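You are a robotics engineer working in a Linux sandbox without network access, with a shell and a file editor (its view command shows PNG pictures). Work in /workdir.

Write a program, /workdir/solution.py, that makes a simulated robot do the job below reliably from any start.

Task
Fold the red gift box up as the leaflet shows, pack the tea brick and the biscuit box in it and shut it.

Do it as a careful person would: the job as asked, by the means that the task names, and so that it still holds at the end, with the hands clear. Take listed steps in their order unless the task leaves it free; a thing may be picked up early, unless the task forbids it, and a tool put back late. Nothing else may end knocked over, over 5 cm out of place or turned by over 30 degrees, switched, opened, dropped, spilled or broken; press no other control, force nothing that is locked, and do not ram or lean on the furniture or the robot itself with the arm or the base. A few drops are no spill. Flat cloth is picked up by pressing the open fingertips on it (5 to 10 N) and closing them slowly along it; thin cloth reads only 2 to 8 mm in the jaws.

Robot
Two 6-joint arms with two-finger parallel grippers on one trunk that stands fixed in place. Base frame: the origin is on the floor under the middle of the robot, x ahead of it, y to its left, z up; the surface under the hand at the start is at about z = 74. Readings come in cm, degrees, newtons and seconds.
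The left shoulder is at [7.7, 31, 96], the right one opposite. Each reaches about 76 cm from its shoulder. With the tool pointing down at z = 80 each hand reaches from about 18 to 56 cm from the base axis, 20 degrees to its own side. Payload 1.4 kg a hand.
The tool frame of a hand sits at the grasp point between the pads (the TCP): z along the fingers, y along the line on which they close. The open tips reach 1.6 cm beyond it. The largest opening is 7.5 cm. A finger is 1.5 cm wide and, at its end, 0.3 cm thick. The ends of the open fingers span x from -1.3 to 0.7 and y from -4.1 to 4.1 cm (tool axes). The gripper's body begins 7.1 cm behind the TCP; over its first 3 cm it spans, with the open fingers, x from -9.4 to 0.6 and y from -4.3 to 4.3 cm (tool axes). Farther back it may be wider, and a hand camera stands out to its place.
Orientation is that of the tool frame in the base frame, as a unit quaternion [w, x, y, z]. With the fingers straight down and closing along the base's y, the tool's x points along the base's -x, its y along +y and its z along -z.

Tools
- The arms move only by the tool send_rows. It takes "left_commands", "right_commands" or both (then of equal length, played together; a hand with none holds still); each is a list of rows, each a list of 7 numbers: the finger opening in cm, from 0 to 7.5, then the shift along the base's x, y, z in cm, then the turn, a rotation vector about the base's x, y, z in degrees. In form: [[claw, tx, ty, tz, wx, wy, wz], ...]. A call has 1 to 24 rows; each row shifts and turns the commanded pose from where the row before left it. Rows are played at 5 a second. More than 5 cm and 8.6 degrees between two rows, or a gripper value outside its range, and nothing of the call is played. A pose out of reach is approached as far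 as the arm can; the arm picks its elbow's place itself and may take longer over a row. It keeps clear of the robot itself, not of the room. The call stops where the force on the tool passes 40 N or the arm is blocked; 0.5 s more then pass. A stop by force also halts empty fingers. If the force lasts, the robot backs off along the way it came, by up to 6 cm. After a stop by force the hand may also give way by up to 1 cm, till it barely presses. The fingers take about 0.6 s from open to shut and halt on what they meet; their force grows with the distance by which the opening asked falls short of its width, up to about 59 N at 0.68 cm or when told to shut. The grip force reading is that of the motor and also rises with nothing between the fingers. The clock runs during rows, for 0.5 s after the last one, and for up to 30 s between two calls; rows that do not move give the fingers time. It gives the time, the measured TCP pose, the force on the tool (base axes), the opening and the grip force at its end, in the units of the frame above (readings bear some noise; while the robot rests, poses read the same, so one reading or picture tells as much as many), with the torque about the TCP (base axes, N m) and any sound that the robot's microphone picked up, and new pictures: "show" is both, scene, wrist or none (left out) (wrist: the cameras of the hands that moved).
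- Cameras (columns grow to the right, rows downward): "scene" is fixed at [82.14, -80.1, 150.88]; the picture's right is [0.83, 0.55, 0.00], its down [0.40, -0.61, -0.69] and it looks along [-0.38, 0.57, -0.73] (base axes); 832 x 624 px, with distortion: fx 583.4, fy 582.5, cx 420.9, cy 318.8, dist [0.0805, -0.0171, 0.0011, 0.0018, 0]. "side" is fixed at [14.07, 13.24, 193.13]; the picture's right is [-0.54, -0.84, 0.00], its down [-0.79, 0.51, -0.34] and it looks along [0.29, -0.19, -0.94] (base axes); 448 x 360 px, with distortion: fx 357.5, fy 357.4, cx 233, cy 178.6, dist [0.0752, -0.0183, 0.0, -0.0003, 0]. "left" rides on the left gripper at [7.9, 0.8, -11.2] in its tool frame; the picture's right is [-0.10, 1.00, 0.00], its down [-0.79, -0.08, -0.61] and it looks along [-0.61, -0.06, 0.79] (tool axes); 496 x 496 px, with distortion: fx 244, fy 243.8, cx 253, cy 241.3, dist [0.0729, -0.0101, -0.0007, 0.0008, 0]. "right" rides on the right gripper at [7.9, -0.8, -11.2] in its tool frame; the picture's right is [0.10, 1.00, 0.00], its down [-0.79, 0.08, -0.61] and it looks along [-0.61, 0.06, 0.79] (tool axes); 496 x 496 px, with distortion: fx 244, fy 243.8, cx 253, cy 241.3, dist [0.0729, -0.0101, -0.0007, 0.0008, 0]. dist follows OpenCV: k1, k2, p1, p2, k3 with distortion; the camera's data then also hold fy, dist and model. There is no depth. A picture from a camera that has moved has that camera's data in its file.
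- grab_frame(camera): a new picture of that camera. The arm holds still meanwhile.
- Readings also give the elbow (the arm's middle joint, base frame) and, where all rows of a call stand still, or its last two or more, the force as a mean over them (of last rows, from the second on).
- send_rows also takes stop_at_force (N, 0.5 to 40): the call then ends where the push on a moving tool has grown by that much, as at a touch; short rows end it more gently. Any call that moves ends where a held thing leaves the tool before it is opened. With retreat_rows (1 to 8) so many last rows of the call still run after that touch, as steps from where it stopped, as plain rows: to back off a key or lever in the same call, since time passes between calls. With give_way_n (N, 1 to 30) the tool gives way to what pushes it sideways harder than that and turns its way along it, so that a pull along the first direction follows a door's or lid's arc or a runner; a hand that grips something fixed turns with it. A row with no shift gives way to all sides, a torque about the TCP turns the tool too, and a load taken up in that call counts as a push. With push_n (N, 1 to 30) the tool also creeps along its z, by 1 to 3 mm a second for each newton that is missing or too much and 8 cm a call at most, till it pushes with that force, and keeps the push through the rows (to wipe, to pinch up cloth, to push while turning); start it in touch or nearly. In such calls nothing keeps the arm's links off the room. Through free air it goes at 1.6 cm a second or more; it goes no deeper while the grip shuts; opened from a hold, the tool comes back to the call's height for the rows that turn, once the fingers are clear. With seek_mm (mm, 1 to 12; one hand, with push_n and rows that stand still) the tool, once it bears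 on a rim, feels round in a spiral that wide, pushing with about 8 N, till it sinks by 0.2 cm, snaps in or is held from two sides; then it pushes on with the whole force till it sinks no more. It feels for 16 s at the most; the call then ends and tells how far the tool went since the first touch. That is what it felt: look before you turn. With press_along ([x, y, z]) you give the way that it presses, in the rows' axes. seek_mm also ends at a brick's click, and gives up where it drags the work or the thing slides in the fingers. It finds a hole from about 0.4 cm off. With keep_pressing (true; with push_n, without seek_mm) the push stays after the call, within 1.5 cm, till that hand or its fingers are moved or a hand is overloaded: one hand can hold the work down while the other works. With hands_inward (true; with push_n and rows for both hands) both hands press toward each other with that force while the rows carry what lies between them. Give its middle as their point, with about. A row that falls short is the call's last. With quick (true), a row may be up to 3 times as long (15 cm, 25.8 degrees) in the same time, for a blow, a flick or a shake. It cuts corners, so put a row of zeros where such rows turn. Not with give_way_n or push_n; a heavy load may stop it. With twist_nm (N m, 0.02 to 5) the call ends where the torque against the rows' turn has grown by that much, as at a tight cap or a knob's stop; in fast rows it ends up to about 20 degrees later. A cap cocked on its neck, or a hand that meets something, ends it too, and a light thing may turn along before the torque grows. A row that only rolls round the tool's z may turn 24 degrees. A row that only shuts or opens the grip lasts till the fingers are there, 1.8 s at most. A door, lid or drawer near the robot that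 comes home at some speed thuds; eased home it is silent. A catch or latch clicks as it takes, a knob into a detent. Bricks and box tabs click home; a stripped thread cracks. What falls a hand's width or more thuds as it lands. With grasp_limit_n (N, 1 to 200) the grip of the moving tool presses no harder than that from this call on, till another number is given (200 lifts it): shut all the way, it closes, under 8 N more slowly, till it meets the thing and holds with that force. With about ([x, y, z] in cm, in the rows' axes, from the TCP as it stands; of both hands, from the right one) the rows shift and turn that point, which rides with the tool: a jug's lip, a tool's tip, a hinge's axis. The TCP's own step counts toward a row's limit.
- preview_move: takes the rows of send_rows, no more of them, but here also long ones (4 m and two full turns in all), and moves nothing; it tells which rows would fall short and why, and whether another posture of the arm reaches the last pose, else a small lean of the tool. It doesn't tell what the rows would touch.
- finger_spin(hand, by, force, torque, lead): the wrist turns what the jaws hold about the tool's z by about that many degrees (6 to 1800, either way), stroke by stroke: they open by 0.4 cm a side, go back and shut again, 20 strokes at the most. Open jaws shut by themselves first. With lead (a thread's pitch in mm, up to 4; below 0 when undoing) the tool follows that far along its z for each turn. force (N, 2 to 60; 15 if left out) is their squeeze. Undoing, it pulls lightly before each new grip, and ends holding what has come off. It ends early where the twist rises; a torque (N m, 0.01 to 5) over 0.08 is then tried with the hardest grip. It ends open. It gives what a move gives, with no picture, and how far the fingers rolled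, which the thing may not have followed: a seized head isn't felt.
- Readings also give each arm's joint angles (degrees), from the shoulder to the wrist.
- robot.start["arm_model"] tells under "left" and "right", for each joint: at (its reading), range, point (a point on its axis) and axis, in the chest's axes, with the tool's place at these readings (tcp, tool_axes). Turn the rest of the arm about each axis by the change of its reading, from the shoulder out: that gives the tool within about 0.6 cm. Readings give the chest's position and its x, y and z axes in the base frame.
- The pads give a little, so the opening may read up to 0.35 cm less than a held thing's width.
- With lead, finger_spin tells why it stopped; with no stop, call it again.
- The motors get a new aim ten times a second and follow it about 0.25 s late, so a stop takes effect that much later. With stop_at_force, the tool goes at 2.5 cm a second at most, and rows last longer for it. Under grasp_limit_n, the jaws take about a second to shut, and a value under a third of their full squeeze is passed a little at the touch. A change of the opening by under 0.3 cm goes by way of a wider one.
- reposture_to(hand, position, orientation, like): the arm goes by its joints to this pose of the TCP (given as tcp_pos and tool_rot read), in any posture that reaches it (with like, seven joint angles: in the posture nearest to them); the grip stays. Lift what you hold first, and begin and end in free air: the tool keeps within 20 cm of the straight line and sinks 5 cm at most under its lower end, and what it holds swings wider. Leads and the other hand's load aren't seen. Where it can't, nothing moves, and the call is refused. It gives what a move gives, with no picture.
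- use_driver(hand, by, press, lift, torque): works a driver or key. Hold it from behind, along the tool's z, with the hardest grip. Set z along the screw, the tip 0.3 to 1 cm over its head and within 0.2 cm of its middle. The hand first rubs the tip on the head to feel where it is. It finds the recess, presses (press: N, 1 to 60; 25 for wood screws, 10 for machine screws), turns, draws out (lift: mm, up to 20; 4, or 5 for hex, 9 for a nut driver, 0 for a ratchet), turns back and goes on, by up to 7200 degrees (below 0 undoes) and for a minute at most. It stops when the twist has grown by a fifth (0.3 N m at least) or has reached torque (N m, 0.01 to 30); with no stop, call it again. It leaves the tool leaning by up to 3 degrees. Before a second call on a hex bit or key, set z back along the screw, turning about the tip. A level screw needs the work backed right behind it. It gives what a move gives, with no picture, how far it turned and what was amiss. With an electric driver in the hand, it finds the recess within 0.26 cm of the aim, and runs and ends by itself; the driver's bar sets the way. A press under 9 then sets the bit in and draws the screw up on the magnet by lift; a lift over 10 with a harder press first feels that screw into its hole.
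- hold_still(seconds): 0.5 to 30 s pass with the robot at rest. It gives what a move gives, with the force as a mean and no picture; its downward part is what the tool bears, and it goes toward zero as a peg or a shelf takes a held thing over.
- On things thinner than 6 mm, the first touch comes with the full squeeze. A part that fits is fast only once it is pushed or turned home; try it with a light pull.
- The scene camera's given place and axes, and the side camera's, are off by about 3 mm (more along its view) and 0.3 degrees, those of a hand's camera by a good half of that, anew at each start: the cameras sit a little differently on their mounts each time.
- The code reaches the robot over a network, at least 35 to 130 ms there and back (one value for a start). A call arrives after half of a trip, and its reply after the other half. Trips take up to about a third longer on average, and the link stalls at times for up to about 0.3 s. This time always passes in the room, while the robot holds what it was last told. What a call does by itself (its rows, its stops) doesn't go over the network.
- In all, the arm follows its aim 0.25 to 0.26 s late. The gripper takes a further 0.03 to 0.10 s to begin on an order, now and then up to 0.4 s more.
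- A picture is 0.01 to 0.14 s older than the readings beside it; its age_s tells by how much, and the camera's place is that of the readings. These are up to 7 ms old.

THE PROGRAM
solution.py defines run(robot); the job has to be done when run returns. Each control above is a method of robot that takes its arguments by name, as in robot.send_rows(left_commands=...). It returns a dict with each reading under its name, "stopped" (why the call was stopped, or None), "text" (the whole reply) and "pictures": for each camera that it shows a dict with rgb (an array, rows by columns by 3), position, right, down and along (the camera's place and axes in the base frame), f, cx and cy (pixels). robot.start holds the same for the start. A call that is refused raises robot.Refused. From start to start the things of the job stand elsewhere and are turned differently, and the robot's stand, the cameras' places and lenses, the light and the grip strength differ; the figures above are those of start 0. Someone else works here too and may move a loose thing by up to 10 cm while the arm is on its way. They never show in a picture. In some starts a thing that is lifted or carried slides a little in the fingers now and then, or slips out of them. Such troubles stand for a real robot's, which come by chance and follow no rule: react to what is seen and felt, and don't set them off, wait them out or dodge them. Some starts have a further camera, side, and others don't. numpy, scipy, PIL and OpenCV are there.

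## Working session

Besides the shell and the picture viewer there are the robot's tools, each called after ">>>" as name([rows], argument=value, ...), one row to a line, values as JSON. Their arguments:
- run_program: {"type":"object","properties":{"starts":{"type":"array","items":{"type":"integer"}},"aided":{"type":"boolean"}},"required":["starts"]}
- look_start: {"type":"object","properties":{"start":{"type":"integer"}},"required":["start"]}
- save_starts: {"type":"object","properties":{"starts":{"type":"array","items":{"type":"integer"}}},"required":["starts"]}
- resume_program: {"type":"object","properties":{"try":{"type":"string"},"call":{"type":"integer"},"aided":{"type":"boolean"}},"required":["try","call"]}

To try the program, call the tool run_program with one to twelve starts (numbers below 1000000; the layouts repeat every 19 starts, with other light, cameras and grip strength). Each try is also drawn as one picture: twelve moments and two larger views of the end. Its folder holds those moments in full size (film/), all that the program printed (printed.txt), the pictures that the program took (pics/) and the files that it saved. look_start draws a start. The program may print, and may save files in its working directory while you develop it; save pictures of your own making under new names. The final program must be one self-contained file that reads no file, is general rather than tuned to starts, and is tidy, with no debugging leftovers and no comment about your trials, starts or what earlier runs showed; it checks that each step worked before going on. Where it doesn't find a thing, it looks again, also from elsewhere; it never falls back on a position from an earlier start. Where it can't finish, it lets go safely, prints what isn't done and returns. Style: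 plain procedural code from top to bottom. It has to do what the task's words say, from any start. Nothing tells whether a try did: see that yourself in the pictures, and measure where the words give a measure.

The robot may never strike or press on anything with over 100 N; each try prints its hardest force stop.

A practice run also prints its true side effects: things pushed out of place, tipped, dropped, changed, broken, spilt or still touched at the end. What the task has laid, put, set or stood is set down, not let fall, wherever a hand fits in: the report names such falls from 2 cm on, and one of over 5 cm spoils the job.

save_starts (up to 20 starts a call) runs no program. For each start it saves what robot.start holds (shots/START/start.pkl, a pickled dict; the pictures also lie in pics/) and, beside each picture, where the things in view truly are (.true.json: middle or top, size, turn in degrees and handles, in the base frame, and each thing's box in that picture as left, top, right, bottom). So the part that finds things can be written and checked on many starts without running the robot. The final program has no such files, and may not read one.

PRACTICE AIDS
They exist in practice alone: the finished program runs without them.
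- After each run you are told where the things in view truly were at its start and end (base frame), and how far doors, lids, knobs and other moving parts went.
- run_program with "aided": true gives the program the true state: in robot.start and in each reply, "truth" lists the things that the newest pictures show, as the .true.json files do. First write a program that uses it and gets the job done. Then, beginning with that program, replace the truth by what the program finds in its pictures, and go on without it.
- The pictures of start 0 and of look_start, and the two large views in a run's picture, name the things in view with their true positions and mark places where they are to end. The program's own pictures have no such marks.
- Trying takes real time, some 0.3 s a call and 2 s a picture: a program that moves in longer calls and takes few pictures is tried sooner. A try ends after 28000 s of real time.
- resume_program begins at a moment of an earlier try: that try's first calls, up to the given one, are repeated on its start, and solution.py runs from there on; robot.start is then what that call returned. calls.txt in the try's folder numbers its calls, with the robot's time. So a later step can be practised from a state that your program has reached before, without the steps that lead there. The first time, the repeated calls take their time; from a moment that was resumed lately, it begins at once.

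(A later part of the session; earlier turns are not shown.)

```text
truly, at the end (base frame, cm): red gift box middle [38.4, 11.7, 74.1], turned -95.0 degrees; tea brick middle [39.7, 14.7, 75.3], turned -4.0 degrees; red gift box inside top [38.8, 11.6, 74.3], turned -95.0 degrees; biscuit box middle [38.6, 8.1, 75.2], turned -5.0 degrees; red gift box left wall top middle [39.2, 21.2, 80.6], turned to 92.3 degrees (shut 90.0, open 0.0); red gift box right wall top middle [37.6, 2.2, 80.7], turned to 85.3 degrees (shut 90.0, open 0.0); red gift box left front ear middle [35.8, 21.4, 77.4], turned to 89.5 degrees (shut 90.0, open 0.0); red gift box left outer wall middle [39.2, 21.5, 77.4], turned to 89.6 degrees (shut 90.0, open 0.0); red gift box right outer wall middle [37.6, 1.9, 77.4], turned to 89.6 degrees (shut 90.0, open 0.0); red gift box left inner wall middle [39.2, 20.8, 77.4], turned to 87.1 degrees (shut 90.0, open 0.0); red gift box left lid wing middle [39.8, 20.0, 78.0], turned to 97.7 degrees (shut 90.0, open 0.0); red gift box right inner wall middle [37.6, 2.6, 77.5], turned to 94.0 degrees (shut 90.0, open 0.0); red gift box right front ear middle [34.2, 2.5, 77.4], turned to 89.5 degrees (shut 90.0, open 0.0); red gift box right lid wing middle [38.4, 3.3, 78.0], turned to 97.6 degrees (shut 90.0, open 0.0); red gift box right back ear middle [41.1, 1.9, 77.5], turned to 89.5 degrees (shut 90.0, open 0.0); red gift box left back ear middle [42.7, 20.9, 77.5], turned to 89.5 degrees (shut 90.0, open 0.0)
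truly, parts that move: red gift box right inner wall turns from 90 (shut) to 0 (open) degrees: 0 at the start, 0 to 109.4 on the way, 94 at the end; red gift box left inner wall turns from 90 (shut) to 0 (open) degrees: 0 at the start, -0.1 to 109 on the way, 87.1 at the end; red gift box right wall top turns from 90 (shut) to 0 (open) degrees: 0 at the start, 0 to 99.1 on the way, 85.3 at the end; red gift box right front ear turns from 90 (shut) to 0 (open) degrees: -0 at the start, -23.5 to 153 on the way, 89.5 at the end; red gift box left wall top turns from 90 (shut) to 0 (open) degrees: 0 at the start, -0.1 to 99.3 on the way, 92.3 at the end; red gift box right outer wall turns from 90 (shut) to 0 (open) degrees: -0 at the start, -0.1 to 91.3 on the way, 89.6 at the end; red gift box left back ear turns from 90 (shut) to 0 (open) degrees: 0 at the start, 0 to 170.8 on the way, 89.5 at the end; red gift box left outer wall turns from 90 (shut) to 0 (open) degrees: -0 at the start, -0.1 to 90.4 on the way, 89.6 at the end
#374 The box is folded, packed and shut.

start 112: the program ran to its end; ended at 778 s after 372 calls; force stops 0; side effects: none; picture: runs/070_start112/film.png
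truly, at the start (base frame, cm): red gift box middle [40.6, 3.0, 74.1], turned -60.0 degrees; tea brick middle [52.3, 37.4, 75.0], turned 82.0 degrees; red gift box inside top [41.0, 3.2, 74.3], turned -60.0 degrees; biscuit box middle [48.9, -27.9, 74.9], turned 1.0 degrees; red gift box right front ear middle [38.8, -12.0, 74.1], turned to -0.0 degrees (shut 90.0, open 0.0); red gift box front wall middle [32.7, -1.6, 74.1], turned to 0.0 degrees (shut 90.0, open 0.0); red gift box right outer wall middle [47.1, -8.4, 74.1], turned to -0.0 degrees (shut 90.0, open 0.0); red gift box right wall top middle [48.9, -11.5, 74.1], turned to 0.0 degrees (shut 90.0, open 0.0); red gift box right inner wall middle [50.7, -14.5, 74.1], turned to 0.0 degrees (shut 90.0, open 0.0); red gift box left front ear middle [26.7, 9.0, 74.1], turned to -0.0 degrees (shut 90.0, open 0.0); red gift box right back ear middle [54.5, -3.0, 74.1], turned to 0.0 degrees (shut 90.0, open 0.0); red gift box back wall middle [48.6, 7.5, 74.1], turned to -0.0 degrees (shut 90.0, open 0.0); red gift box left outer wall middle [34.1, 14.3, 74.1], turned to -0.0 degrees (shut 90.0, open 0.0); red gift box left wall top middle [32.3, 17.4, 74.1], turned to 0.0 degrees (shut 90.0, open 0.0); red gift box left inner wall middle [30.5, 20.5, 74.1], turned to 0.0 degrees (shut 90.0, open 0.0); red gift box left back ear middle [42.4, 18.0, 74.1], turned to 0.0 degrees (shut 90.0, open 0.0)
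truly, at the end (base frame, cm): red gift box middle [37.7, 10.8, 74.1], turned -95.0 degrees; tea brick middle [38.9, 14.0, 75.3], turned -4.0 degrees; red gift box inside top [38.0, 10.8, 74.3], turned -95.0 degrees; biscuit box middle [37.7, 7.0, 75.2], turned -5.0 degrees; red gift box left wall top middle [38.5, 20.3, 80.6], turned to 90.9 degrees (shut 90.0, open 0.0); red gift box right wall top middle [36.8, 1.3, 80.7], turned to 85.3 degrees (shut 90.0, open 0.0); red gift box left front ear middle [35.2, 20.6, 77.3], turned to 89.5 degrees (shut 90.0, open 0.0); red gift box left outer wall middle [38.5, 20.6, 77.4], turned to 89.6 degrees (shut 90.0, open 0.0); red gift box right outer wall middle [36.8, 1.0, 77.4], turned to 89.6 degrees (shut 90.0, open 0.0); red gift box left inner wall middle [38.5, 19.9, 77.4], turned to 88.4 degrees (shut 90.0, open 0.0); red gift box left lid wing middle [39.1, 19.1, 78.0], turned to 97.3 degrees (shut 90.0, open 0.0); red gift box right inner wall middle [36.9, 1.7, 77.5], turned to 94.1 degrees (shut 90.0, open 0.0); red gift box right front ear middle [33.5, 1.6, 77.3], turned to 89.5 degrees (shut 90.0, open 0.0); red gift box right lid wing middle [37.7, 2.4, 78.0], turned to 97.9 degrees (shut 90.0, open 0.0); red gift box right back ear middle [40.4, 1.0, 77.5], turned to 89.5 degrees (shut 90.0, open 0.0); red gift box left back ear middle [42.0, 20.0, 77.5], turned to 89.5 degrees (shut 90.0, open 0.0)
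truly, parts that move: red gift box right front ear turns from 90 (shut) to 0 (open) degrees: -0 at the start, -23.6 to 152.4 on the way, 89.5 at the end; red gift box front wall turns from 90 (shut) to 0 (open) degrees: 0 at the start, 0 to 144.9 on the way, 89.1 at the end; red gift box right outer wall turns from 90 (shut) to 0 (open) degrees: -0 at the start, -0.2 to 91.2 on the way, 89.6 at the end; red gift box right wall top turns from 90 (shut) to 0 (open) degrees: 0 at the start, 0 to 98.8 on the way, 85.3 at the end; red gift box right inner wall turns from 90 (shut) to 0 (open) degrees: 0 at the start, 0 to 110.9 on the way, 94.1 at the end; red gift box left front ear turns from 90 (shut) to 0 (open) degrees: -0 at the start, -23.6 to 152.8 on the way, 89.5 at the end; red gift box right back ear turns from 90 (shut) to 0 (open) degrees: 0 at the start, -0.1 to 172 on the way, 89.5 at the end; red gift box back wall turns from 90 (shut) to 0 (open) degrees: -0 at the start, -0.4 to 92.3 on the way, 85 at the end
#372 The box is folded, packed and shut.

start 113: the program ran to its end; ended at 757 s after 359 calls; force stops 0; side effects: none; picture: runs/070_start113/film.png
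truly, at the start (base frame, cm): red gift box middle [39.9, -1.8, 74.1], turned -92.0 degrees; tea brick middle [61.8, 20.9, 75.0], turned 143.0 degrees; red gift box inside top [40.3, -1.8, 74.3], turned -92.0 degrees; biscuit box middle [39.8, -35.1, 74.9], turned -59.0 degrees; red gift box right wall top middle [39.5, -18.5, 74.1], turned to 0.0 degrees (shut 90.0, open 0.0); red gift box right inner wall middle [39.4, -22.0, 74.1], turned to 0.0 degrees (shut 90.0, open 0.0); red gift box right outer wall middle [39.6, -14.9, 74.1], turned to -0.0 degrees (shut 90.0, open 0.0); red gift box right front ear middle [30.6, -13.7, 74.1], turned to -0.0 degrees (shut 90.0, open 0.0); red gift box right back ear middle [48.6, -14.2, 74.1], turned to 0.0 degrees (shut 90.0, open 0.0); red gift box front wall middle [30.8, -1.6, 74.1], turned to 0.0 degrees (shut 90.0, open 0.0); red gift box back wall middle [49.1, -2.1, 74.1], turned to -0.0 degrees (shut 90.0, open 0.0); red gift box right lid wing middle [57.8, -13.4, 74.1], turned to 0.0 degrees (shut 90.0, open 0.0); red gift box lid middle [58.1, -2.3, 74.1], turned to -0.0 degrees (shut 90.0, open 0.0); red gift box left front ear middle [31.3, 10.5, 74.1], turned to -0.0 degrees (shut 90.0, open 0.0); red gift box left outer wall middle [40.3, 11.3, 74.1], turned to -0.0 degrees (shut 90.0, open 0.0); red gift box left back ear middle [49.3, 10.1, 74.1], turned to 0.0 degrees (shut 90.0, open 0.0)
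truly, at the end (base frame, cm): red gift box middle [37.8, 11.3, 74.1], turned -94.0 degrees; tea brick middle [39.2, 14.4, 75.3], turned 175.0 degrees; red gift box inside top [38.2, 11.2, 74.3], turned -94.0 degrees; biscuit box middle [37.8, 7.4, 75.2], turned -5.0 degrees; red gift box left wall top middle [38.5, 20.8, 80.6], turned to 92.9 degrees (shut 90.0, open 0.0); red gift box right wall top middle [37.0, 1.8, 80.6], turned to 91.2 degrees (shut 90.0, open 0.0); red gift box left front ear middle [35.2, 21.0, 77.3], turned to 89.5 degrees (shut 90.0, open 0.0); red gift box left outer wall middle [38.5, 21.1, 77.4], turned to 89.6 degrees (shut 90.0, open 0.0); red gift box right outer wall middle [37.0, 1.4, 77.4], turned to 89.6 degrees (shut 90.0, open 0.0); red gift box left inner wall middle [38.5, 20.4, 77.4], turned to 86.4 degrees (shut 90.0, open 0.0); red gift box left lid wing middle [39.1, 19.6, 78.0], turned to 97.9 degrees (shut 90.0, open 0.0); red gift box right inner wall middle [37.1, 2.2, 77.4], turned to 88.2 degrees (shut 90.0, open 0.0); red gift box right front ear middle [33.7, 2.0, 77.3], turned to 89.5 degrees (shut 90.0, open 0.0); red gift box right lid wing middle [37.9, 2.9, 78.0], turned to 97.6 degrees (shut 90.0, open 0.0); red gift box left back ear middle [42.0, 20.5, 77.5], turned to 89.5 degrees (shut 90.0, open 0.0); red gift box lid middle [38.5, 11.2, 80.4], turned to 97.2 degrees (shut 90.0, open 0.0)
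truly, parts that move: red gift box right wall top turns from 90 (shut) to 0 (open) degrees: 0 at the start, 0 to 99 on the way, 91.2 at the end; red gift box right inner wall turns from 90 (shut) to 0 (open) degrees: 0 at the start, 0 to 98.9 on the way, 88.2 at the end; red gift box right outer wall turns from 90 (shut) to 0 (open) degrees: -0 at the start, -0.1 to 91.7 on the way, 89.6 at the end; red gift box right front ear turns from 90 (shut) to 0 (open) degrees: -0 at the start, -21.1 to 152.9 on the way, 89.5 at the end; red gift box right back ear turns from 90 (shut) to 0 (open) degrees: 0 at the start, 0 to 172 on the way, 89.5 at the end; red gift box front wall turns from 90 (shut) to 0 (open) degrees: 0 at the start, 0 to 144 on the way, 89.1 at the end; red gift box back wall turns from 90 (shut) to 0 (open) degrees: -0 at the start, -0.2 to 92.3 on the way, 85.1 at the end; red gift box right lid wing turns from 90 (shut) to 0 (open) degrees: 0 at the start, 0 to 172 on the way, 97.6 at the end
#359 The box is folded, packed and shut.

start 97: the program ran to its end; ended at 755 s after 366 calls; force stops 0; side effects: none; picture: runs/070_start97/film.png
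truly, at the start (base frame, cm): red gift box middle [28.6, -1.9, 74.1], turned -98.0 degrees; tea brick middle [54.2, 25.1, 75.0], turned 13.0 degrees; red gift box inside top [29.0, -1.9, 74.3], turned -98.0 degrees; biscuit box middle [41.6, -28.9, 74.9], turned -167.0 degrees; red gift box left outer wall middle [30.5, 11.1, 74.1], turned to -0.0 degrees (shut 90.0, open 0.0); red gift box left wall top middle [31.0, 14.6, 74.1], turned to 0.0 degrees (shut 90.0, open 0.0); red gift box left back ear middle [39.3, 8.8, 74.1], turned to 0.0 degrees (shut 90.0, open 0.0); red gift box left inner wall middle [31.5, 18.1, 74.1], turned to 0.0 degrees (shut 90.0, open 0.0); red gift box left front ear middle [21.4, 11.4, 74.1], turned to -0.0 degrees (shut 90.0, open 0.0); red gift box back wall middle [37.7, -3.2, 74.1], turned to -0.0 degrees (shut 90.0, open 0.0); red gift box front wall middle [19.6, -0.6, 74.1], turned to 0.0 degrees (shut 90.0, open 0.0); red gift box left lid wing middle [48.2, 6.5, 74.1], turned to 0.0 degrees (shut 90.0, open 0.0); red gift box right outer wall middle [26.8, -14.9, 74.1], turned to -0.0 degrees (shut 90.0, open 0.0); red gift box right wall top middle [26.3, -18.4, 74.1], turned to 0.0 degrees (shut 90.0, open 0.0); red gift box right back ear middle [35.8, -15.2, 74.1], turned to 0.0 degrees (shut 90.0, open 0.0); red gift box right inner wall middle [25.8, -21.9, 74.1], turned to 0.0 degrees (shut 90.0, open 0.0)
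truly, at the end (base frame, cm): red gift box middle [38.7, 11.3, 74.1], turned -94.0 degrees; tea brick middle [40.0, 14.5, 75.3], turned -4.0 degrees; biscuit box middle [38.9, 7.7, 75.2], turned 176.0 degrees; red gift box left wall top middle [39.3, 20.8, 80.6], turned to 90.6 degrees (shut 90.0, open 0.0); red gift box right wall top middle [38.1, 1.8, 80.6], turned to 90.9 degrees (shut 90.0, open 0.0); red gift box left front ear middle [36.0, 21.1, 77.4], turned to 89.5 degrees (shut 90.0, open 0.0); red gift box left outer wall middle [39.4, 21.2, 77.4], turned to 89.5 degrees (shut 90.0, open 0.0); red gift box right outer wall middle [38.0, 1.5, 77.4], turned to 89.5 degrees (shut 90.0, open 0.0); red gift box left inner wall middle [39.3, 20.5, 77.4], turned to 88.8 degrees (shut 90.0, open 0.0); red gift box right front ear middle [34.7, 2.1, 77.4], turned to 89.5 degrees (shut 90.0, open 0.0); red gift box right inner wall middle [38.1, 2.2, 77.4], turned to 88.4 degrees (shut 90.0, open 0.0); red gift box left lid wing middle [40.1, 19.6, 78.0], turned to 97.7 degrees (shut 90.0, open 0.0); red gift box right lid wing middle [39.0, 2.9, 78.0], turned to 97.7 degrees (shut 90.0, open 0.0); red gift box right back ear middle [41.6, 1.6, 77.5], turned to 89.5 degrees (shut 90.0, open 0.0); red gift box left back ear middle [42.9, 20.6, 77.5], turned to 89.5 degrees (shut 90.0, open 0.0); red gift box lid middle [39.5, 11.3, 80.4], turned to 97.6 degrees (shut 90.0, open 0.0)
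truly, parts that move: red gift box left outer wall turns from 90 (shut) to 0 (open) degrees: -0 at the start, -0.1 to 90.4 on the way, 89.5 at the end; red gift box left wall top turns from 90 (shut) to 0 (open) degrees: 0 at the start, 0 to 98.9 on the way, 90.6 at the end; red gift box left back ear turns from 90 (shut) to 0 (open) degrees: 0 at the start, 0 to 167.4 on the way, 89.5 at the end; red gift box left inner wall turns from 90 (shut) to 0 (open) degrees: 0 at the start, 0 to 99.2 on the way, 88.8 at the end; red gift box left front ear turns from 90 (shut) to 0 (open) degrees: -0 at the start, -26.5 to 153.3 on the way, 89.5 at the end; red gift box back wall turns from 90 (shut) to 0 (open) degrees: -0 at the start, -0.4 to 87.7 on the way, 84.7 at the end; red gift box front wall turns from 90 (shut) to 0 (open) degrees: 0 at the start, 0 to 146 on the way, 88.1 at the end; red gift box left lid wing turns from 90 (shut) to 0 (open) degrees: 0 at the start, 0 to 172 on the way, 97.7 at the end
#366 The box is folded, packed and shut.
```

```bash
cd /workdir && ls && for s in 104 105 107; do echo "=== $s"; grep -v "^ \|^#\|^==" runs/070_start$s/log.txt | cut -c1-200 | head -40; done
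```

```text
__pycache__
build.sh
dev
pics
runs
shots
solution.py
start0
tidy.py
=== 104
right side wall: stopped in row 3 (left hand): the force on the tool passed its limit at 40 N (the readings are from after the stop); the commanded pose is now the measured one
tea brick (array([1.08, 3.23, 1.3 ]), 176.0, 0)
biscuit box (array([ 0.32, -3.42,  1.2 ]), 177.0, 0)
The box is folded, packed and shut.
=== 105
front: stopped in row 2 (right hand): the force on the tool passed its limit at 40 N (the readings are from after the stop); the commanded pose is now the measured one
tea brick (array([1.46, 2.62, 1.3 ]), 0.0, 0)
biscuit box (array([ 0.59, -4.02,  1.2 ]), -180.0, 0)
The box is folded, packed and shut.
=== 107
back: stopped in row 3 (left hand): the force on the tool passed its limit at 40 N (the readings are from after the stop); the commanded pose is now the measured one
tea brick (array([1.43, 2.67, 1.3 ]), 178.0, 0)
biscuit box (array([ 0.65, -4.19,  1.2 ]), 178.0, 0)
The box is folded, packed and shut.
```

```bash
cd /workdir && cat /tmp/t.py; cat /tmp/x1.py; for s in 104 105 107; do echo "=== $s"; grep -n -B14 -A4 "passed its limit" runs/070_start$s/log.txt | cut -c1-220; done
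```

```text
exec(open('/workdir/dev/L.py').read())
run,a,b,h=sys.argv[1],int(sys.argv[2]),int(sys.argv[3]),sys.argv[4]; keys=sys.argv[5].split(',')
start_state(int(run.split('start')[1])); L=getlog(run)
for i in range(a,b+1):
    setstate(L[i-1]); T=truth(); bx=T.get('red gift box'); r=S['reply']
    print(i,np.round(tip_aimed(h),1),np.round(tip_now(h)-tip_aimed(h),1),'P',np.round(rot_z(-place()[2])@S['push'][h]),'F',np.round(rot_z(-place()[2])@r[h+'_ft_force']),'g%.1f/%.2f/%.0f'%(S['gap'][h],r[h+'_finger_gap'],r[h+'_grip_force']),' '.join('%s=%.0f'%(SHORT[k],t['now']) for k,t in sorted(T.items()) if k in SHORT and SHORT[k] in keys),bx and (*bx['centre'],bx['yaw']+90,bx.get('tilt')))
exec(open('/workdir/dev/L.py').read())
import glob,os
for run in sorted(glob.glob(sys.argv[1])):
    run=os.path.basename(run); start_state(int(run.split('start')[1])); L=getlog(run); out=[]
    for i,l in enumerate(L):
        setstate(l); r=l['r']
        if r['stopped']: out.append('\n   STOP %d %s\n'%(i+1,r['stopped'][:70]))
        if l['shown'] and all(np.linalg.norm(tip_aimed(h)-[-3,21*SIDE[h],17])<1.5 for h in HANDS):
            out.append('%d:%s|%s'%(i+1,*[','.join('%.1f'%v for v in tip_now(h)-tip_aimed(h)) for h in HANDS]))
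    print(run,' '.join(out[:2]+[o for o in out[2:-3] if 'STOP' in o]+out[-3:]))
=== 104
166-== bend_side right #241 t=465
167- #250 r [-1.3 -7.9  8.9] [ 0.2  0.8 -0.1] [ 0.  4. -5.] F [ 0. -3.  5.] g0.00 Ri=33 Rt=28 LFe=91 F=88 RFe=90 Ro=90 LBe=90 RBe=97 B=46 Lt=3 Li=12
168- #251 r [-1.2 -6.4  9. ] [ 0.2 -0.6 -0.3] [ 0.  1. -3.] F [-2. -5.  5.] g0.00 Ri=35 Rt=28 LFe=91 F=88 RFe=99 Ro=91 LBe=90 RBe=97 B=46 Lt=3 Li=12
169-   doubt right outer 50.0 0.0 -3.9 -48.8 -129.7 -229.2 Ri=18 Rt=14 Li=12 Lt=3 Ro=50 LFe=91 RFe=91 LBe=90 RBe=93 
170-#255 look 0.93 [37.5  9.4 -3.9] ([37.4, 9.5], -4.0, 0) F 90/? B 47/? LFe 88/91 LBe 93/90 Lt 3/3 Li 14/12 RFe 89/91 RBe 95/93 Ro 49/50 Rt 14/14 Ri 18/18
171-== roll right #255 t=492
172-   pinch back ear 22.0 B=46 Ri=18 Rt=14 Ro=50 
173- #259 l [5.2 9.3 4.5] [ 0.   0.2 -0.5] [-2.  0. -3.] F [ 4. -0.  3.] g0.22 B=60 Ri=18 Rt=14 Ro=50
174- #260 l [4.1 9.3 4.2] [ 0.2  0.1 -0.5] [-0.  0. -4.] F [ 3. -1.  4.] g0.22 B=75 Ri=18 Rt=14
175- #261 l [3.2 9.3 3.6] [ 0.2  0.1 -0.5] [ 1. -0. -5.] F [-0.  1.  6.] g0.22 B=89 Ri=18 Rt=14
176-   doubt back 89.0 0.0 -68.4 -213.8 -342.5 -457.8 -544.8 -589.8 -603.0 -590.8 B=89 Ri=18 Rt=14 
177-#262 look 0.66 [37.4  9.3 -3.8] ([37.3, 9.5], -4.0, 0) F 90/88 B 90/89 LFe 88/91 LBe 93/90 Lt 3/3 Li 14/12 RFe 90/? RBe 95/? Ro 49/? Rt 14/14 Ri 19/18
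178- #265 r [-0.4 -8.   3.5] [0.1 0.  0.3] [-0.  1. -2.] F [-3. -5.  4.] g3.70 Ri=38 Rt=99 Ro=90 B=90
179- #267 r [-0.6 -8.3  1.7] [0.5 0.3 0.6] [-0.  1. -2.] F [-0.  1.  4.] g3.20 Ri=54 Ro=90 Rt=99 B=90
180:right side wall: stopped in row 3 (left hand): the force on the tool passed its limit at 40 N (the readings are from after the stop); the commanded pose is now the measured one
181-   ! heard click, click
182-   doubt back 89.7 0.0 17.1 -172.6 -345.6 -507.6 -636.9 -728.6 -796.6 -837.2 Rt=80 Ro=90 Ri=99 
183-#278 look 0.75 [37.5  9.7 -4.3] ([37.4, 9.9], -4.0, 0) F 90/? B 89/? LFe 88/91 LBe 93/92 Lt 3/3 Li 14/12 RFe 89/90 RBe 95/90 Ro 89/90 Rt 90/80 Ri 90/99
184-#278 look 0.75 [37.5  9.7 -4.3] ([37.4, 9.9], -4.0, 0) F 90/? B 89/? LFe 88/91 LBe 93/92 Lt 3/3 Li 14/12 RFe 89/90 RBe 95/90 Ro 89/90 Rt 90/80 Ri 90/99
=== 105
71-   pry 34.7 33.6 LBe=33 RBe=32 Rt=4 Lt=4 Ri=12 Li=12 
72-#88 look 0.93 [38.6 10.7 -1. ] ([38.8, 10.3], -1.0, 0) LBe 13/13 Lt 3/4 Li 12/12 RBe 12/13 Rt 3/4 Ri 12/12
73-== crease_back_ear left #88 t=166
74-   doubt left back ear 92.0 0.0 -4.3 -7.7 -9.5 -13.1 -21.0 -29.1 -37.6 -44.5 Ri=12 Li=12 Rt=4 Lt=4 LBe=92 RBe=13 
75-#99 look 0.95 [38.6 10.8 -1. ] ([38.8, 10.3], -1.0, 0) LBe 94/92 Lt 3/4 Li 13/12 RBe 13/13 Rt 3/4 Ri 13/12
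76-== crease_back_ear right #99 t=187
77-   doubt right back ear 92.0 0.0 -1.9 -3.7 -5.2 -8.9 -22.6 -39.4 -53.1 -63.7 Ri=12 Li=12 Rt=4 Lt=4 LBe=92 RBe=93 
78-#110 look 0.97 [38.6 10.7 -1. ] ([38.8, 10.3], -1.0, 0) LBe 94/92 Lt 3/4 Li 13/12 RBe 95/93 Rt 3/4 Ri 13/12
79-== loosen_front left #110 t=210
80-   pinch back ear 20.0 LBe=90 Lt=4 Li=12 Rt=4 
81-   tipped LBe=90 F=59 Lt=4 Ro=2 Li=12 Rt=4 59
82-   doubt front 26.0 0.0 -47.1 -89.1 Ri=12 Li=12 Rt=4 Lt=4 RBe=93 LBe=90 F=23 
83-#124 look 0.95 [39.  10.5 -1. ] ([39.2, 10.1], -1.0, 0) F 23/23 LBe 94/90 Lt 3/4 Li 13/12 RBe 95/93 Rt 3/4 Ri 13/12
84-== crease_front_wall left #124 t=240
85:front: stopped in row 2 (right hand): the force on the tool passed its limit at 40 N (the readings are from after the stop); the commanded pose is now the measured one
86-   doubt front 23.5 0.0 -53.4 -96.0 Ri=12 Li=12 Rt=4 Lt=4 RBe=93 LBe=90 F=25 
87-#137 look 0.95 [39.3 10.3 -0.9] ([39.5, 9.9], -1.0, 0) F 26/25 LBe 94/90 Lt 3/4 Li 14/12 RBe 95/93 Rt 3/4 Ri 13/12
88-== crease_front_wall left #137 t=260
89- #144 l [-8.   5.2  2.2] [ 0.6 -0.2  0.3] [ 3. -0.  0.] F [-5. -1. -0.] g7.49 F=28 RBe=93 Rt=4 Lt=4 Ri=12 LBe=90 Li=12
=== 107
97-   doubt right front ear 88.2 0.0 0.0 0.0 0.0 0.0 0.0 0.0 0.1 9.3 Ri=10 Li=11 LFe=90 Lt=5 Rt=5 RFe=90 RBe=91 LBe=89 F=87 
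98-#161 look 0.93 [38.2 10.5 -3.3] ([38.4, 10.0], -3.0, 0) F 90/87 LFe 88/90 LBe 93/89 Lt 3/5 Li 13/11 RFe 88/90 RBe 94/91 Rt 3/5 Ri 13/10
99-== crease_back_wall left #161 t=351
100-   pinch back ear 21.0 LBe=90 RFe=90 F=87 Rt=5 RBe=91 Lt=5 LFe=90 
101- #169 l [8.2 9.3 3.9] [-0.4  0.2 -0.8] [-2.  0.  0.] F [ 6. -1. -3.] g0.21 LBe=90 RFe=90 F=86 B=19 RBe=91 Rt=5 LFe=90 Lt=5 Li=11
102- #170 l [6.9 9.3 4.4] [-0.6  0.4 -0.9] [-2. -0. -1.] F [ 6.  0. -0.] g0.21 LBe=90 RFe=90 F=86 RBe=91 LFe=90 B=37 Lt=5 Rt=5 Li=11
103- #171 l [5.5 9.3 4.5] [-0.7  0.6 -0.9] [-2. -0. -3.] F [ 5.  1. -0.] g0.21 LBe=89 RFe=90 F=86 RBe=91 LFe=90 Lt=5 B=56 Rt=5 Li=11
104-   free LBe=90 RFe=90 F=86 B=24 RBe=91 Rt=5 LFe=90 Lt=5 
105-   eased grip_ear 1066 left [14. 76. 28. 89. 89.  5.] 2.6
106-   eased grip_ear 1067 left [14. 76. 28. 89. 89.  5.] 2.6
107-   pinch back ear 20.0 LBe=90 RFe=90 F=86 RBe=91 B=24 Rt=5 LFe=90 Lt=5 
108- #177 l [6.6 9.5 4.5] [-0.1  0.4  0.3] [-2. -0. -2.] F [6. 0. 5.] g0.20 LBe=89 RFe=90 F=86 RBe=91 B=40 Rt=5 LFe=90 Lt=5
109- #178 l [5.3 9.3 4.5] [-0.2  0.5  0.6] [-2.  0. -3.] F [3. 1. 9.] g0.18 LBe=89 RFe=90 F=86 RBe=91 LFe=90 B=57 Rt=5 Lt=5
110- #179 l [4.  9.3 4.1] [-0.4  0.5  0.7] [-0.  0. -4.] F [-4.  1. 14.] g0.18 LBe=89 RFe=90 RBe=91 LFe=90 F=86 Lt=5 B=74 Rt=5 Li=11
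111:back: stopped in row 3 (left hand): the force on the tool passed its limit at 40 N (the readings are from after the stop); the commanded pose is now the measured one
112-   doubt back 33.0 0.0 -66.1 -238.3 -381.3 Li=11 Ri=10 RFe=80 Rt=5 Lt=5 LFe=90 LBe=90 RBe=91 F=84 
113-#186 look 0.84 [37.8  9.9 -0.4] ([38.1, 9.3], -1.0, 0) F 89/84 B 29/? LFe 88/90 LBe 93/90 Lt 3/5 Li 13/11 RFe 88/80 RBe 93/91 Rt 3/5 Ri 13/10
114-== crease_back_wall left #186 t=393
115-   eased grip_ear 1065 left [ 14.  77.  14. 103.  89.   8.] 7.9
```

```bash
cd /workdir && wc -l dev/*.py | tail -30; cat dev/job.py
```

```text
   126 dev/find.py
   273 dev/front.py
   240 dev/front_065.py
   253 dev/front_067.py
     8 dev/head.py
    99 dev/job.py
    99 dev/job_067.py
   101 dev/k.py
    24 dev/kin0.py
    29 dev/m0.py
   217 dev/mot.py
   214 dev/mot_067.py
   102 dev/pack.py
    71 dev/pack_065.py
   102 dev/pack_067.py
     4 dev/q.py
    33 dev/shape.py
   668 dev/steps.py
   491 dev/steps_060.py
   610 dev/steps_062.py
   615 dev/steps_063.py
   646 dev/steps_065.py
   650 dev/steps_067.py
   165 dev/steps_old.py
    31 dev/t1.py
    26 dev/t2.py
    18 dev/t3.py
    12 dev/t4.py
   168 dev/v.py
  6964 total


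# ---------------------------------------------------------------- the job
def lift_flaps(name, grip, least, **expected):
    """Pry two opposite flaps off the table, so that a finger gets under them."""
    for _ in range(6):
        mark("pry " + name)
        bring_blank()
        try:
            pry(*grip)
        except Trouble as trouble:
            print("%s: %s" % (name, trouble))
            step_back()
        for hand in HANDS:
            for part, (angle, spread) in expected.items():
                guess(spread, **{hand + " " + part: angle})
        look()
        if min(angles()[hand + " " + name] for hand in HANDS) > least:
            return
    raise Trouble("the %s flaps do not lift" % name)


def get_ready():
    locate_blank()
    for hand in HANDS:
        calibrate(hand)
    for name in ITEMS:
        handle(park, name)
    lift_flaps("inner", (0, 16.7, 6.65, 3.3, 40, 46), 6, outer=(0, 1), top=(3, 1), inner=(11, 8))
    lift_flaps("back ear", (8.3, 9.5, 5.47, 2, 20, 34), 8, back_ear=(14, 7))


def fold_walls_and_ears():
    for hand in HANDS:
        fold(crease_back_ear, hand, hand + " back ear", 78)
    fold(loosen_front, "left", "front", 14)
    fold(crease_front_wall, "left", "front", 74)
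    for hand in HANDS:
        fold(crease_front_ear, hand, hand + " front ear", 78)
    fold(crease_back_wall, "left", "back", 38)


def roll_side_walls():
    fold(bend_side, "right", "right outer", 35)
    WATCH[:] = ['B', 'Ro', 'Rt', 'Ri']
    set_side("right", hold_back_wall, False)
    hold_side_wall("right")
    release("left")
    go_aside("left")
    loosen_place(0.4, 1.0)
    guess(2, back=87)
    look()
    WATCH[:] = ['B', 'Lo', 'Lt', 'Li']
    set_side("left", hold_side_wall, True)
    loose("right")
    guess(3, back=85)
    step_back()


def pack_goods():
    WATCH[:] = ['F', 'B']
    for name in ITEMS:
        mark("pack " + name)
        handle(pack, name)


def shut_box():
    WATCH[:] = ['F', 'B', 'lid', 'tuck', 'Lw', 'Rw']
    for hand in HANDS:
        fold(crease_wing, hand, hand + " wing", 80)
    fold(crease_tuck, "right", "tuck", 35)
    fold(shut_lid, "left", "lid", 85)
    if not S["shut"]:
        raise Trouble("the lid does not go all the way down")


def give_up():
    """Let go and take both hands out of the way."""
    try:
        let_go()
        move(10, **both(lambda h: raised_to(h, 16)))
    except Trouble as trouble:
        print("The hands could not be taken clear: %s" % trouble)


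JOB = (("laying out the blank", get_ready), ("folding the walls and ears", fold_walls_and_ears),
       ("rolling the side walls", roll_side_walls), ("packing the goods", pack_goods), ("shutting the lid", shut_box))


def run(robot):
    begin(robot)
    for number, (_, step) in enumerate(JOB):
        try:
            step()
        except (Trouble, robot.Refused) as trouble:
            print("Stopped: %s. Not done: %s." % (trouble, ", ".join(what for what, _ in JOB[number:])))
            give_up()
            return
    print("The box is folded, packed and shut.")
```

```bash
cd /workdir && cat dev/mot.py
```

```text
# ---------------------------------------------------------------- moving
STICK = np.array([0.24, 0.8, 0.6, 0.45, 0.5, 0.42])  # degrees by which friction holds each joint back
STIFF = np.array([70.0, 70.0, 80.0, 14.0, 14.0, 8.0])  # N m per radian of each joint's servo
TIP = np.array([0.0, 0.0, 1.75])  # end of the shut fingers in the tool frame
NO_FORCE = np.zeros(3)


class Trouble(Exception):
    pass


def to_base(point):
    """A point of the box frame (z from the table up) in the base frame."""
    return rot_z(place()[2]) @ np.asarray(point, float) + [place()[0], place()[1], TABLE_Z]


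def to_box(point):
    return rot_z(place()[2]).T @ (point - [place()[0], place()[1], TABLE_Z])


def way(point, lean, gap=0.0, finger=0, force=NO_FORCE, at=(0, 0, 0)):
    """A waypoint in the box frame: the fingertips (or that of one finger) on a point, pushing with a force."""
    turn = rot_z(place()[2])
    tool = turn @ (lean if np.ndim(lean) == 2 else tool_axes(*lean))
    return to_base(point) - tool @ (TIP + [0, finger * gap / 2, 0] + at), tool, gap, turn @ np.asarray(force, float)


def aimed(hand):
    return (*true_chain(hand, S["want"][hand], S["x"])[2:], S["gap"][hand], S["push"][hand])


def reachable(hand, pose, room=2.0):
    return joint_room(joints_for(hand, *pose[:2])) >= room


def joints_near(hand, pos, tool):
    """Joint readings for a pose. At a joint's limit the fingertips keep their place and the tool leans otherwise."""
    q = joints_for(hand, pos, tool)
    if joint_room(q) >= 2:
        return q

    def misses(joints):
        got_pos, got_tool = true_chain(hand, joints, S["x"])[2:]
        return np.r_[20 * (got_pos + got_tool @ TIP - pos - tool @ TIP), turn_between(tool, got_tool) / 2,
                     min(wrist_room(joints) - 2, 0)]

    best = least_squares(misses, np.clip(q, JOINT_LO + 2.1, JOINT_HI - 2.1), bounds=(JOINT_LO + 2, JOINT_HI - 2), xtol=1e-4)
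    eased(hand, q, np.linalg.norm(best.fun) * 2)
    if np.linalg.norm(best.fun) > 9:
        raise Trouble("a pose lies out of the %s arm's reach" % hand)
    return best.x


def lead_for(hand, q, force):
    """Degrees by which the joints must be led for the fingertips to push with this force."""
    points, axes, pos, tool = arm_chain(hand, q)
    return np.degrees(np.sum(axes * np.cross(pos + tool @ TIP - points, force), 1) / 100 / STIFF)


def rows_to(poses):
    """Rows for send_rows through lists of (position, axes, opening), and the entry that each row heads for."""
    rows, heads = {hand: [] for hand in poses}, []
    for k in range(len(next(iter(poses.values())))):
        steps = {}
        for hand, track in poses.items():
            old = track[k - 1] if k else S["aim"][hand]
            steps[hand] = np.r_[track[k][0] - old[0], turn_between(old[1], track[k][1])]
        parts = int(max(max(np.linalg.norm(v[:3]) / 4.8, np.linalg.norm(v[3:]) / 8.4) for v in steps.values())) + 1
        if len(heads) + parts > 24:
            break
        heads += [k] * parts
        for hand, v in steps.items():
            rows[hand] += [[float(poses[hand][k][2]), *(float(c) for c in v / parts)]] * parts
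    return rows, heads


def check_reach(reply):
    """Note the hands whose rows were cut short; a little is borne, more ends the step."""
    for key in [key for key in reply if "out of reach" in key]:
        S["adrift"].update(hand for hand in HANDS if hand in key)
        dev(key + reply[key])
        if any(float(cm) > 1 or float(turn) > 4 for cm, turn in re.findall(r"by ([\d.]+) cm and ([\d.]+) deg", reply[key])):
            raise Trouble(key)


def regain_aim(hands):
    """In free air, put the commanded pose of a hand that was stopped or cut short back where it is taken to be."""
    for hand in sorted(S["adrift"].intersection(hands)):
        S["adrift"].remove(hand)
        pos, tool = S["aim"][hand]
        S["reply"] = S["robot"].reposture_to(hand=hand, position=pos.tolist(), like=S["reply"][hand + "_joint angles"],
                                             orientation=np.roll(Rot.from_matrix(tool).as_quat(), 1).tolist())
        note(S["reply"], {})


def start_afresh():
    """After a move that did not run to its end, plan on from where the arms are."""
    for hand in HANDS:
        S["want"][hand], S["drag"][hand], S["push"][hand] = read_joints(S["reply"], hand), np.zeros(6), NO_FORCE


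def play(tracks, show):
    """Run lists of (joints, opening, force), one to a row, leading each joint by its friction and its load."""
    poses = {hand: [] for hand in tracks}
    for hand, track in tracks.items():
        for q, gap, force in track:
            S["drag"][hand] = np.clip(S["drag"][hand] + (q - S["want"][hand]) / 0.1, -1, 1)
            led = np.clip(q + STICK * S["drag"][hand] + lead_for(hand, q, force), JOINT_LO + 0.5, JOINT_HI - 0.5)
            poses[hand].append((*forward(hand, led), gap))
            S["want"][hand], S["gap"][hand], S["push"][hand] = q, gap, force
    while True:
        rows, heads = rows_to(poses)
        left = len(next(iter(poses.values()))) - heads[-1] - 1
        try:
            reply = S["reply"] = S["robot"].send_rows(show="none" if left else show,
                                                      **{hand + "_commands": rows[hand] for hand in rows})
        except S["robot"].Refused as refusal:
            start_afresh()
            raise Trouble(str(refusal))
        why, done = reply["stopped"], heads[-1] + 1
        S["clicks"] += reply.get("heard", "").count("click")
        S["adrift"].update(HANDS if why else ())
        if not why:
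            S["aim"].update({hand: track[done - 1][:2] for hand, track in poses.items()})
        elif "left the tool" in why and not S["load"]:
            row = re.search(r"row (\d+)", why)
            done = heads[min(int(row.group(1)), len(heads)) - 1] if row else 0
            for hand in HANDS:
                poses.setdefault(hand, [(*S["aim"][hand], S["gap"][hand])] * (heads[-1] + 1 + left))
                S["aim"][hand] = read_pose(reply, hand)
        else:
            S["aim"] = {hand: read_pose(reply, hand) for hand in HANDS}
            start_afresh()
            note(reply, tracks)
            raise Trouble(why)
        note(reply, tracks)
        check_reach(reply)
        poses = {hand: track[done:] for hand, track in poses.items()}
        if not left and not why:
            return reply


def move(speed, rest=0, show="none", **paths):
    """Take the hands through lists of waypoints, in straight lines and in step with each other."""
    paths = {hand: [aimed(hand)] + (path if isinstance(path, list) else [path]) for hand, path in paths.items()}
    tracks = {hand: [] for hand in paths}
    for k in range(1, max(len(path) for path in paths.values())):
        legs = {hand: (path[min(k - 1, len(path) - 1)], path[min(k, len(path) - 1)]) for hand, path in paths.items()}
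        count = max(max(np.linalg.norm(b[0] - a[0]) * 5 / speed, np.linalg.norm(turn_between(a[1], b[1])) / min(6.0, speed),
                        abs(b[2] - a[2]) / 2.0, np.linalg.norm(b[3] - a[3]) / 6.0) for a, b in legs.values())
        count = max(1, int(np.ceil(count - 1e-6)))
        for hand, (a, b) in legs.items():
            turn = turn_between(a[1], b[1])
            for f in np.arange(1, count + 1) / count:
                tool = turned(turn * f) @ a[1]
                tip = (a[0] + a[1] @ TIP) * (1 - f) + (b[0] + b[1] @ TIP) * f
                tracks[hand].append((joints_near(hand, tip - tool @ TIP, tool), a[2] + (b[2] - a[2]) * f, a[3] + (b[3] - a[3]) * f))
    for hand, track in tracks.items():
        track += [track[-1] if track else (S["want"][hand], S["gap"][hand], S["push"][hand])] * rest
    return play(tracks, show)


def swing(rest=0, show="none", **targets):
    """Take the hands to waypoints through free air, turning the joints evenly."""
    goal = {hand: joints_near(hand, *target[:2]) for hand, target in targets.items()}
    count = 1
    while True:
        tracks = {hand: [S["want"][hand] + (q - S["want"][hand]) * i / count for i in range(count + 1)]
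                  for hand, q in goal.items()}
        poses = [[forward(hand, q) for q in track] for hand, track in tracks.items()]
        if all(np.linalg.norm(b[0] - a[0]) < 3.2 and np.linalg.norm(turn_between(a[1], b[1])) < 6.0
               for row in poses for a, b in zip(row, row[1:])):
            break
        count += 1
    return play({hand: [(q, targets[hand][2], NO_FORCE) for q in track[1:] + [track[-1]] * rest]
                 for hand, track in tracks.items()}, show)


def tip_now(hand, finger=0, at=(0, 0, 0)):
    pos, tool = hand_pose(hand)
    return to_box(pos + tool @ (TIP + [0, finger * S["gap"][hand] / 2, 0] + at))


def tip_aimed(hand, finger=0, at=(0, 0, 0)):
    pos, tool = aimed(hand)[:2]
    return to_box(pos + tool @ (TIP + [0, finger * S["gap"][hand] / 2, 0] + at))


def give_of(hand):
    """The cm by which the fingertips yield to a newton, as a matrix in the box frame."""
    points, axes, pos, tool = arm_chain(hand, S["want"][hand])
    levers = np.cross(axes, pos + tool @ TIP - points) @ rot_z(place()[2])
    return levers.T @ (levers / STIFF[:, None]) / 100


def missing_force(hand):
    """The further push (box frame) that would bring the fingertips to where they are aimed."""
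    return np.linalg.solve(give_of(hand), tip_aimed(hand) - tip_now(hand))


def nudge(hand, waypoint, extra, most=16.0):
    """Go to a waypoint against an unknown load with an extra push. Returns the extra push for the next one."""
    move(8, **{hand: (*waypoint[:3], waypoint[3] + extra)})
    trace(hand)
    extra = extra + 0.7 * rot_z(place()[2]) @ missing_force(hand)
    return extra * most / max(np.linalg.norm(extra), most)


def follow_fingers(hand, axis):
    """The box lies where the fingers that pinch it have got to, along this axis of its frame."""
    S["x"][PLACE_AT:PLACE_AT + 2] += rot_z(place()[2])[:2, axis] * (tip_now(hand) - tip_aimed(hand))[axis]


def wait(seconds):
    S["reply"] = S["robot"].hold_still(seconds=seconds)
    note(S["reply"], {})
```

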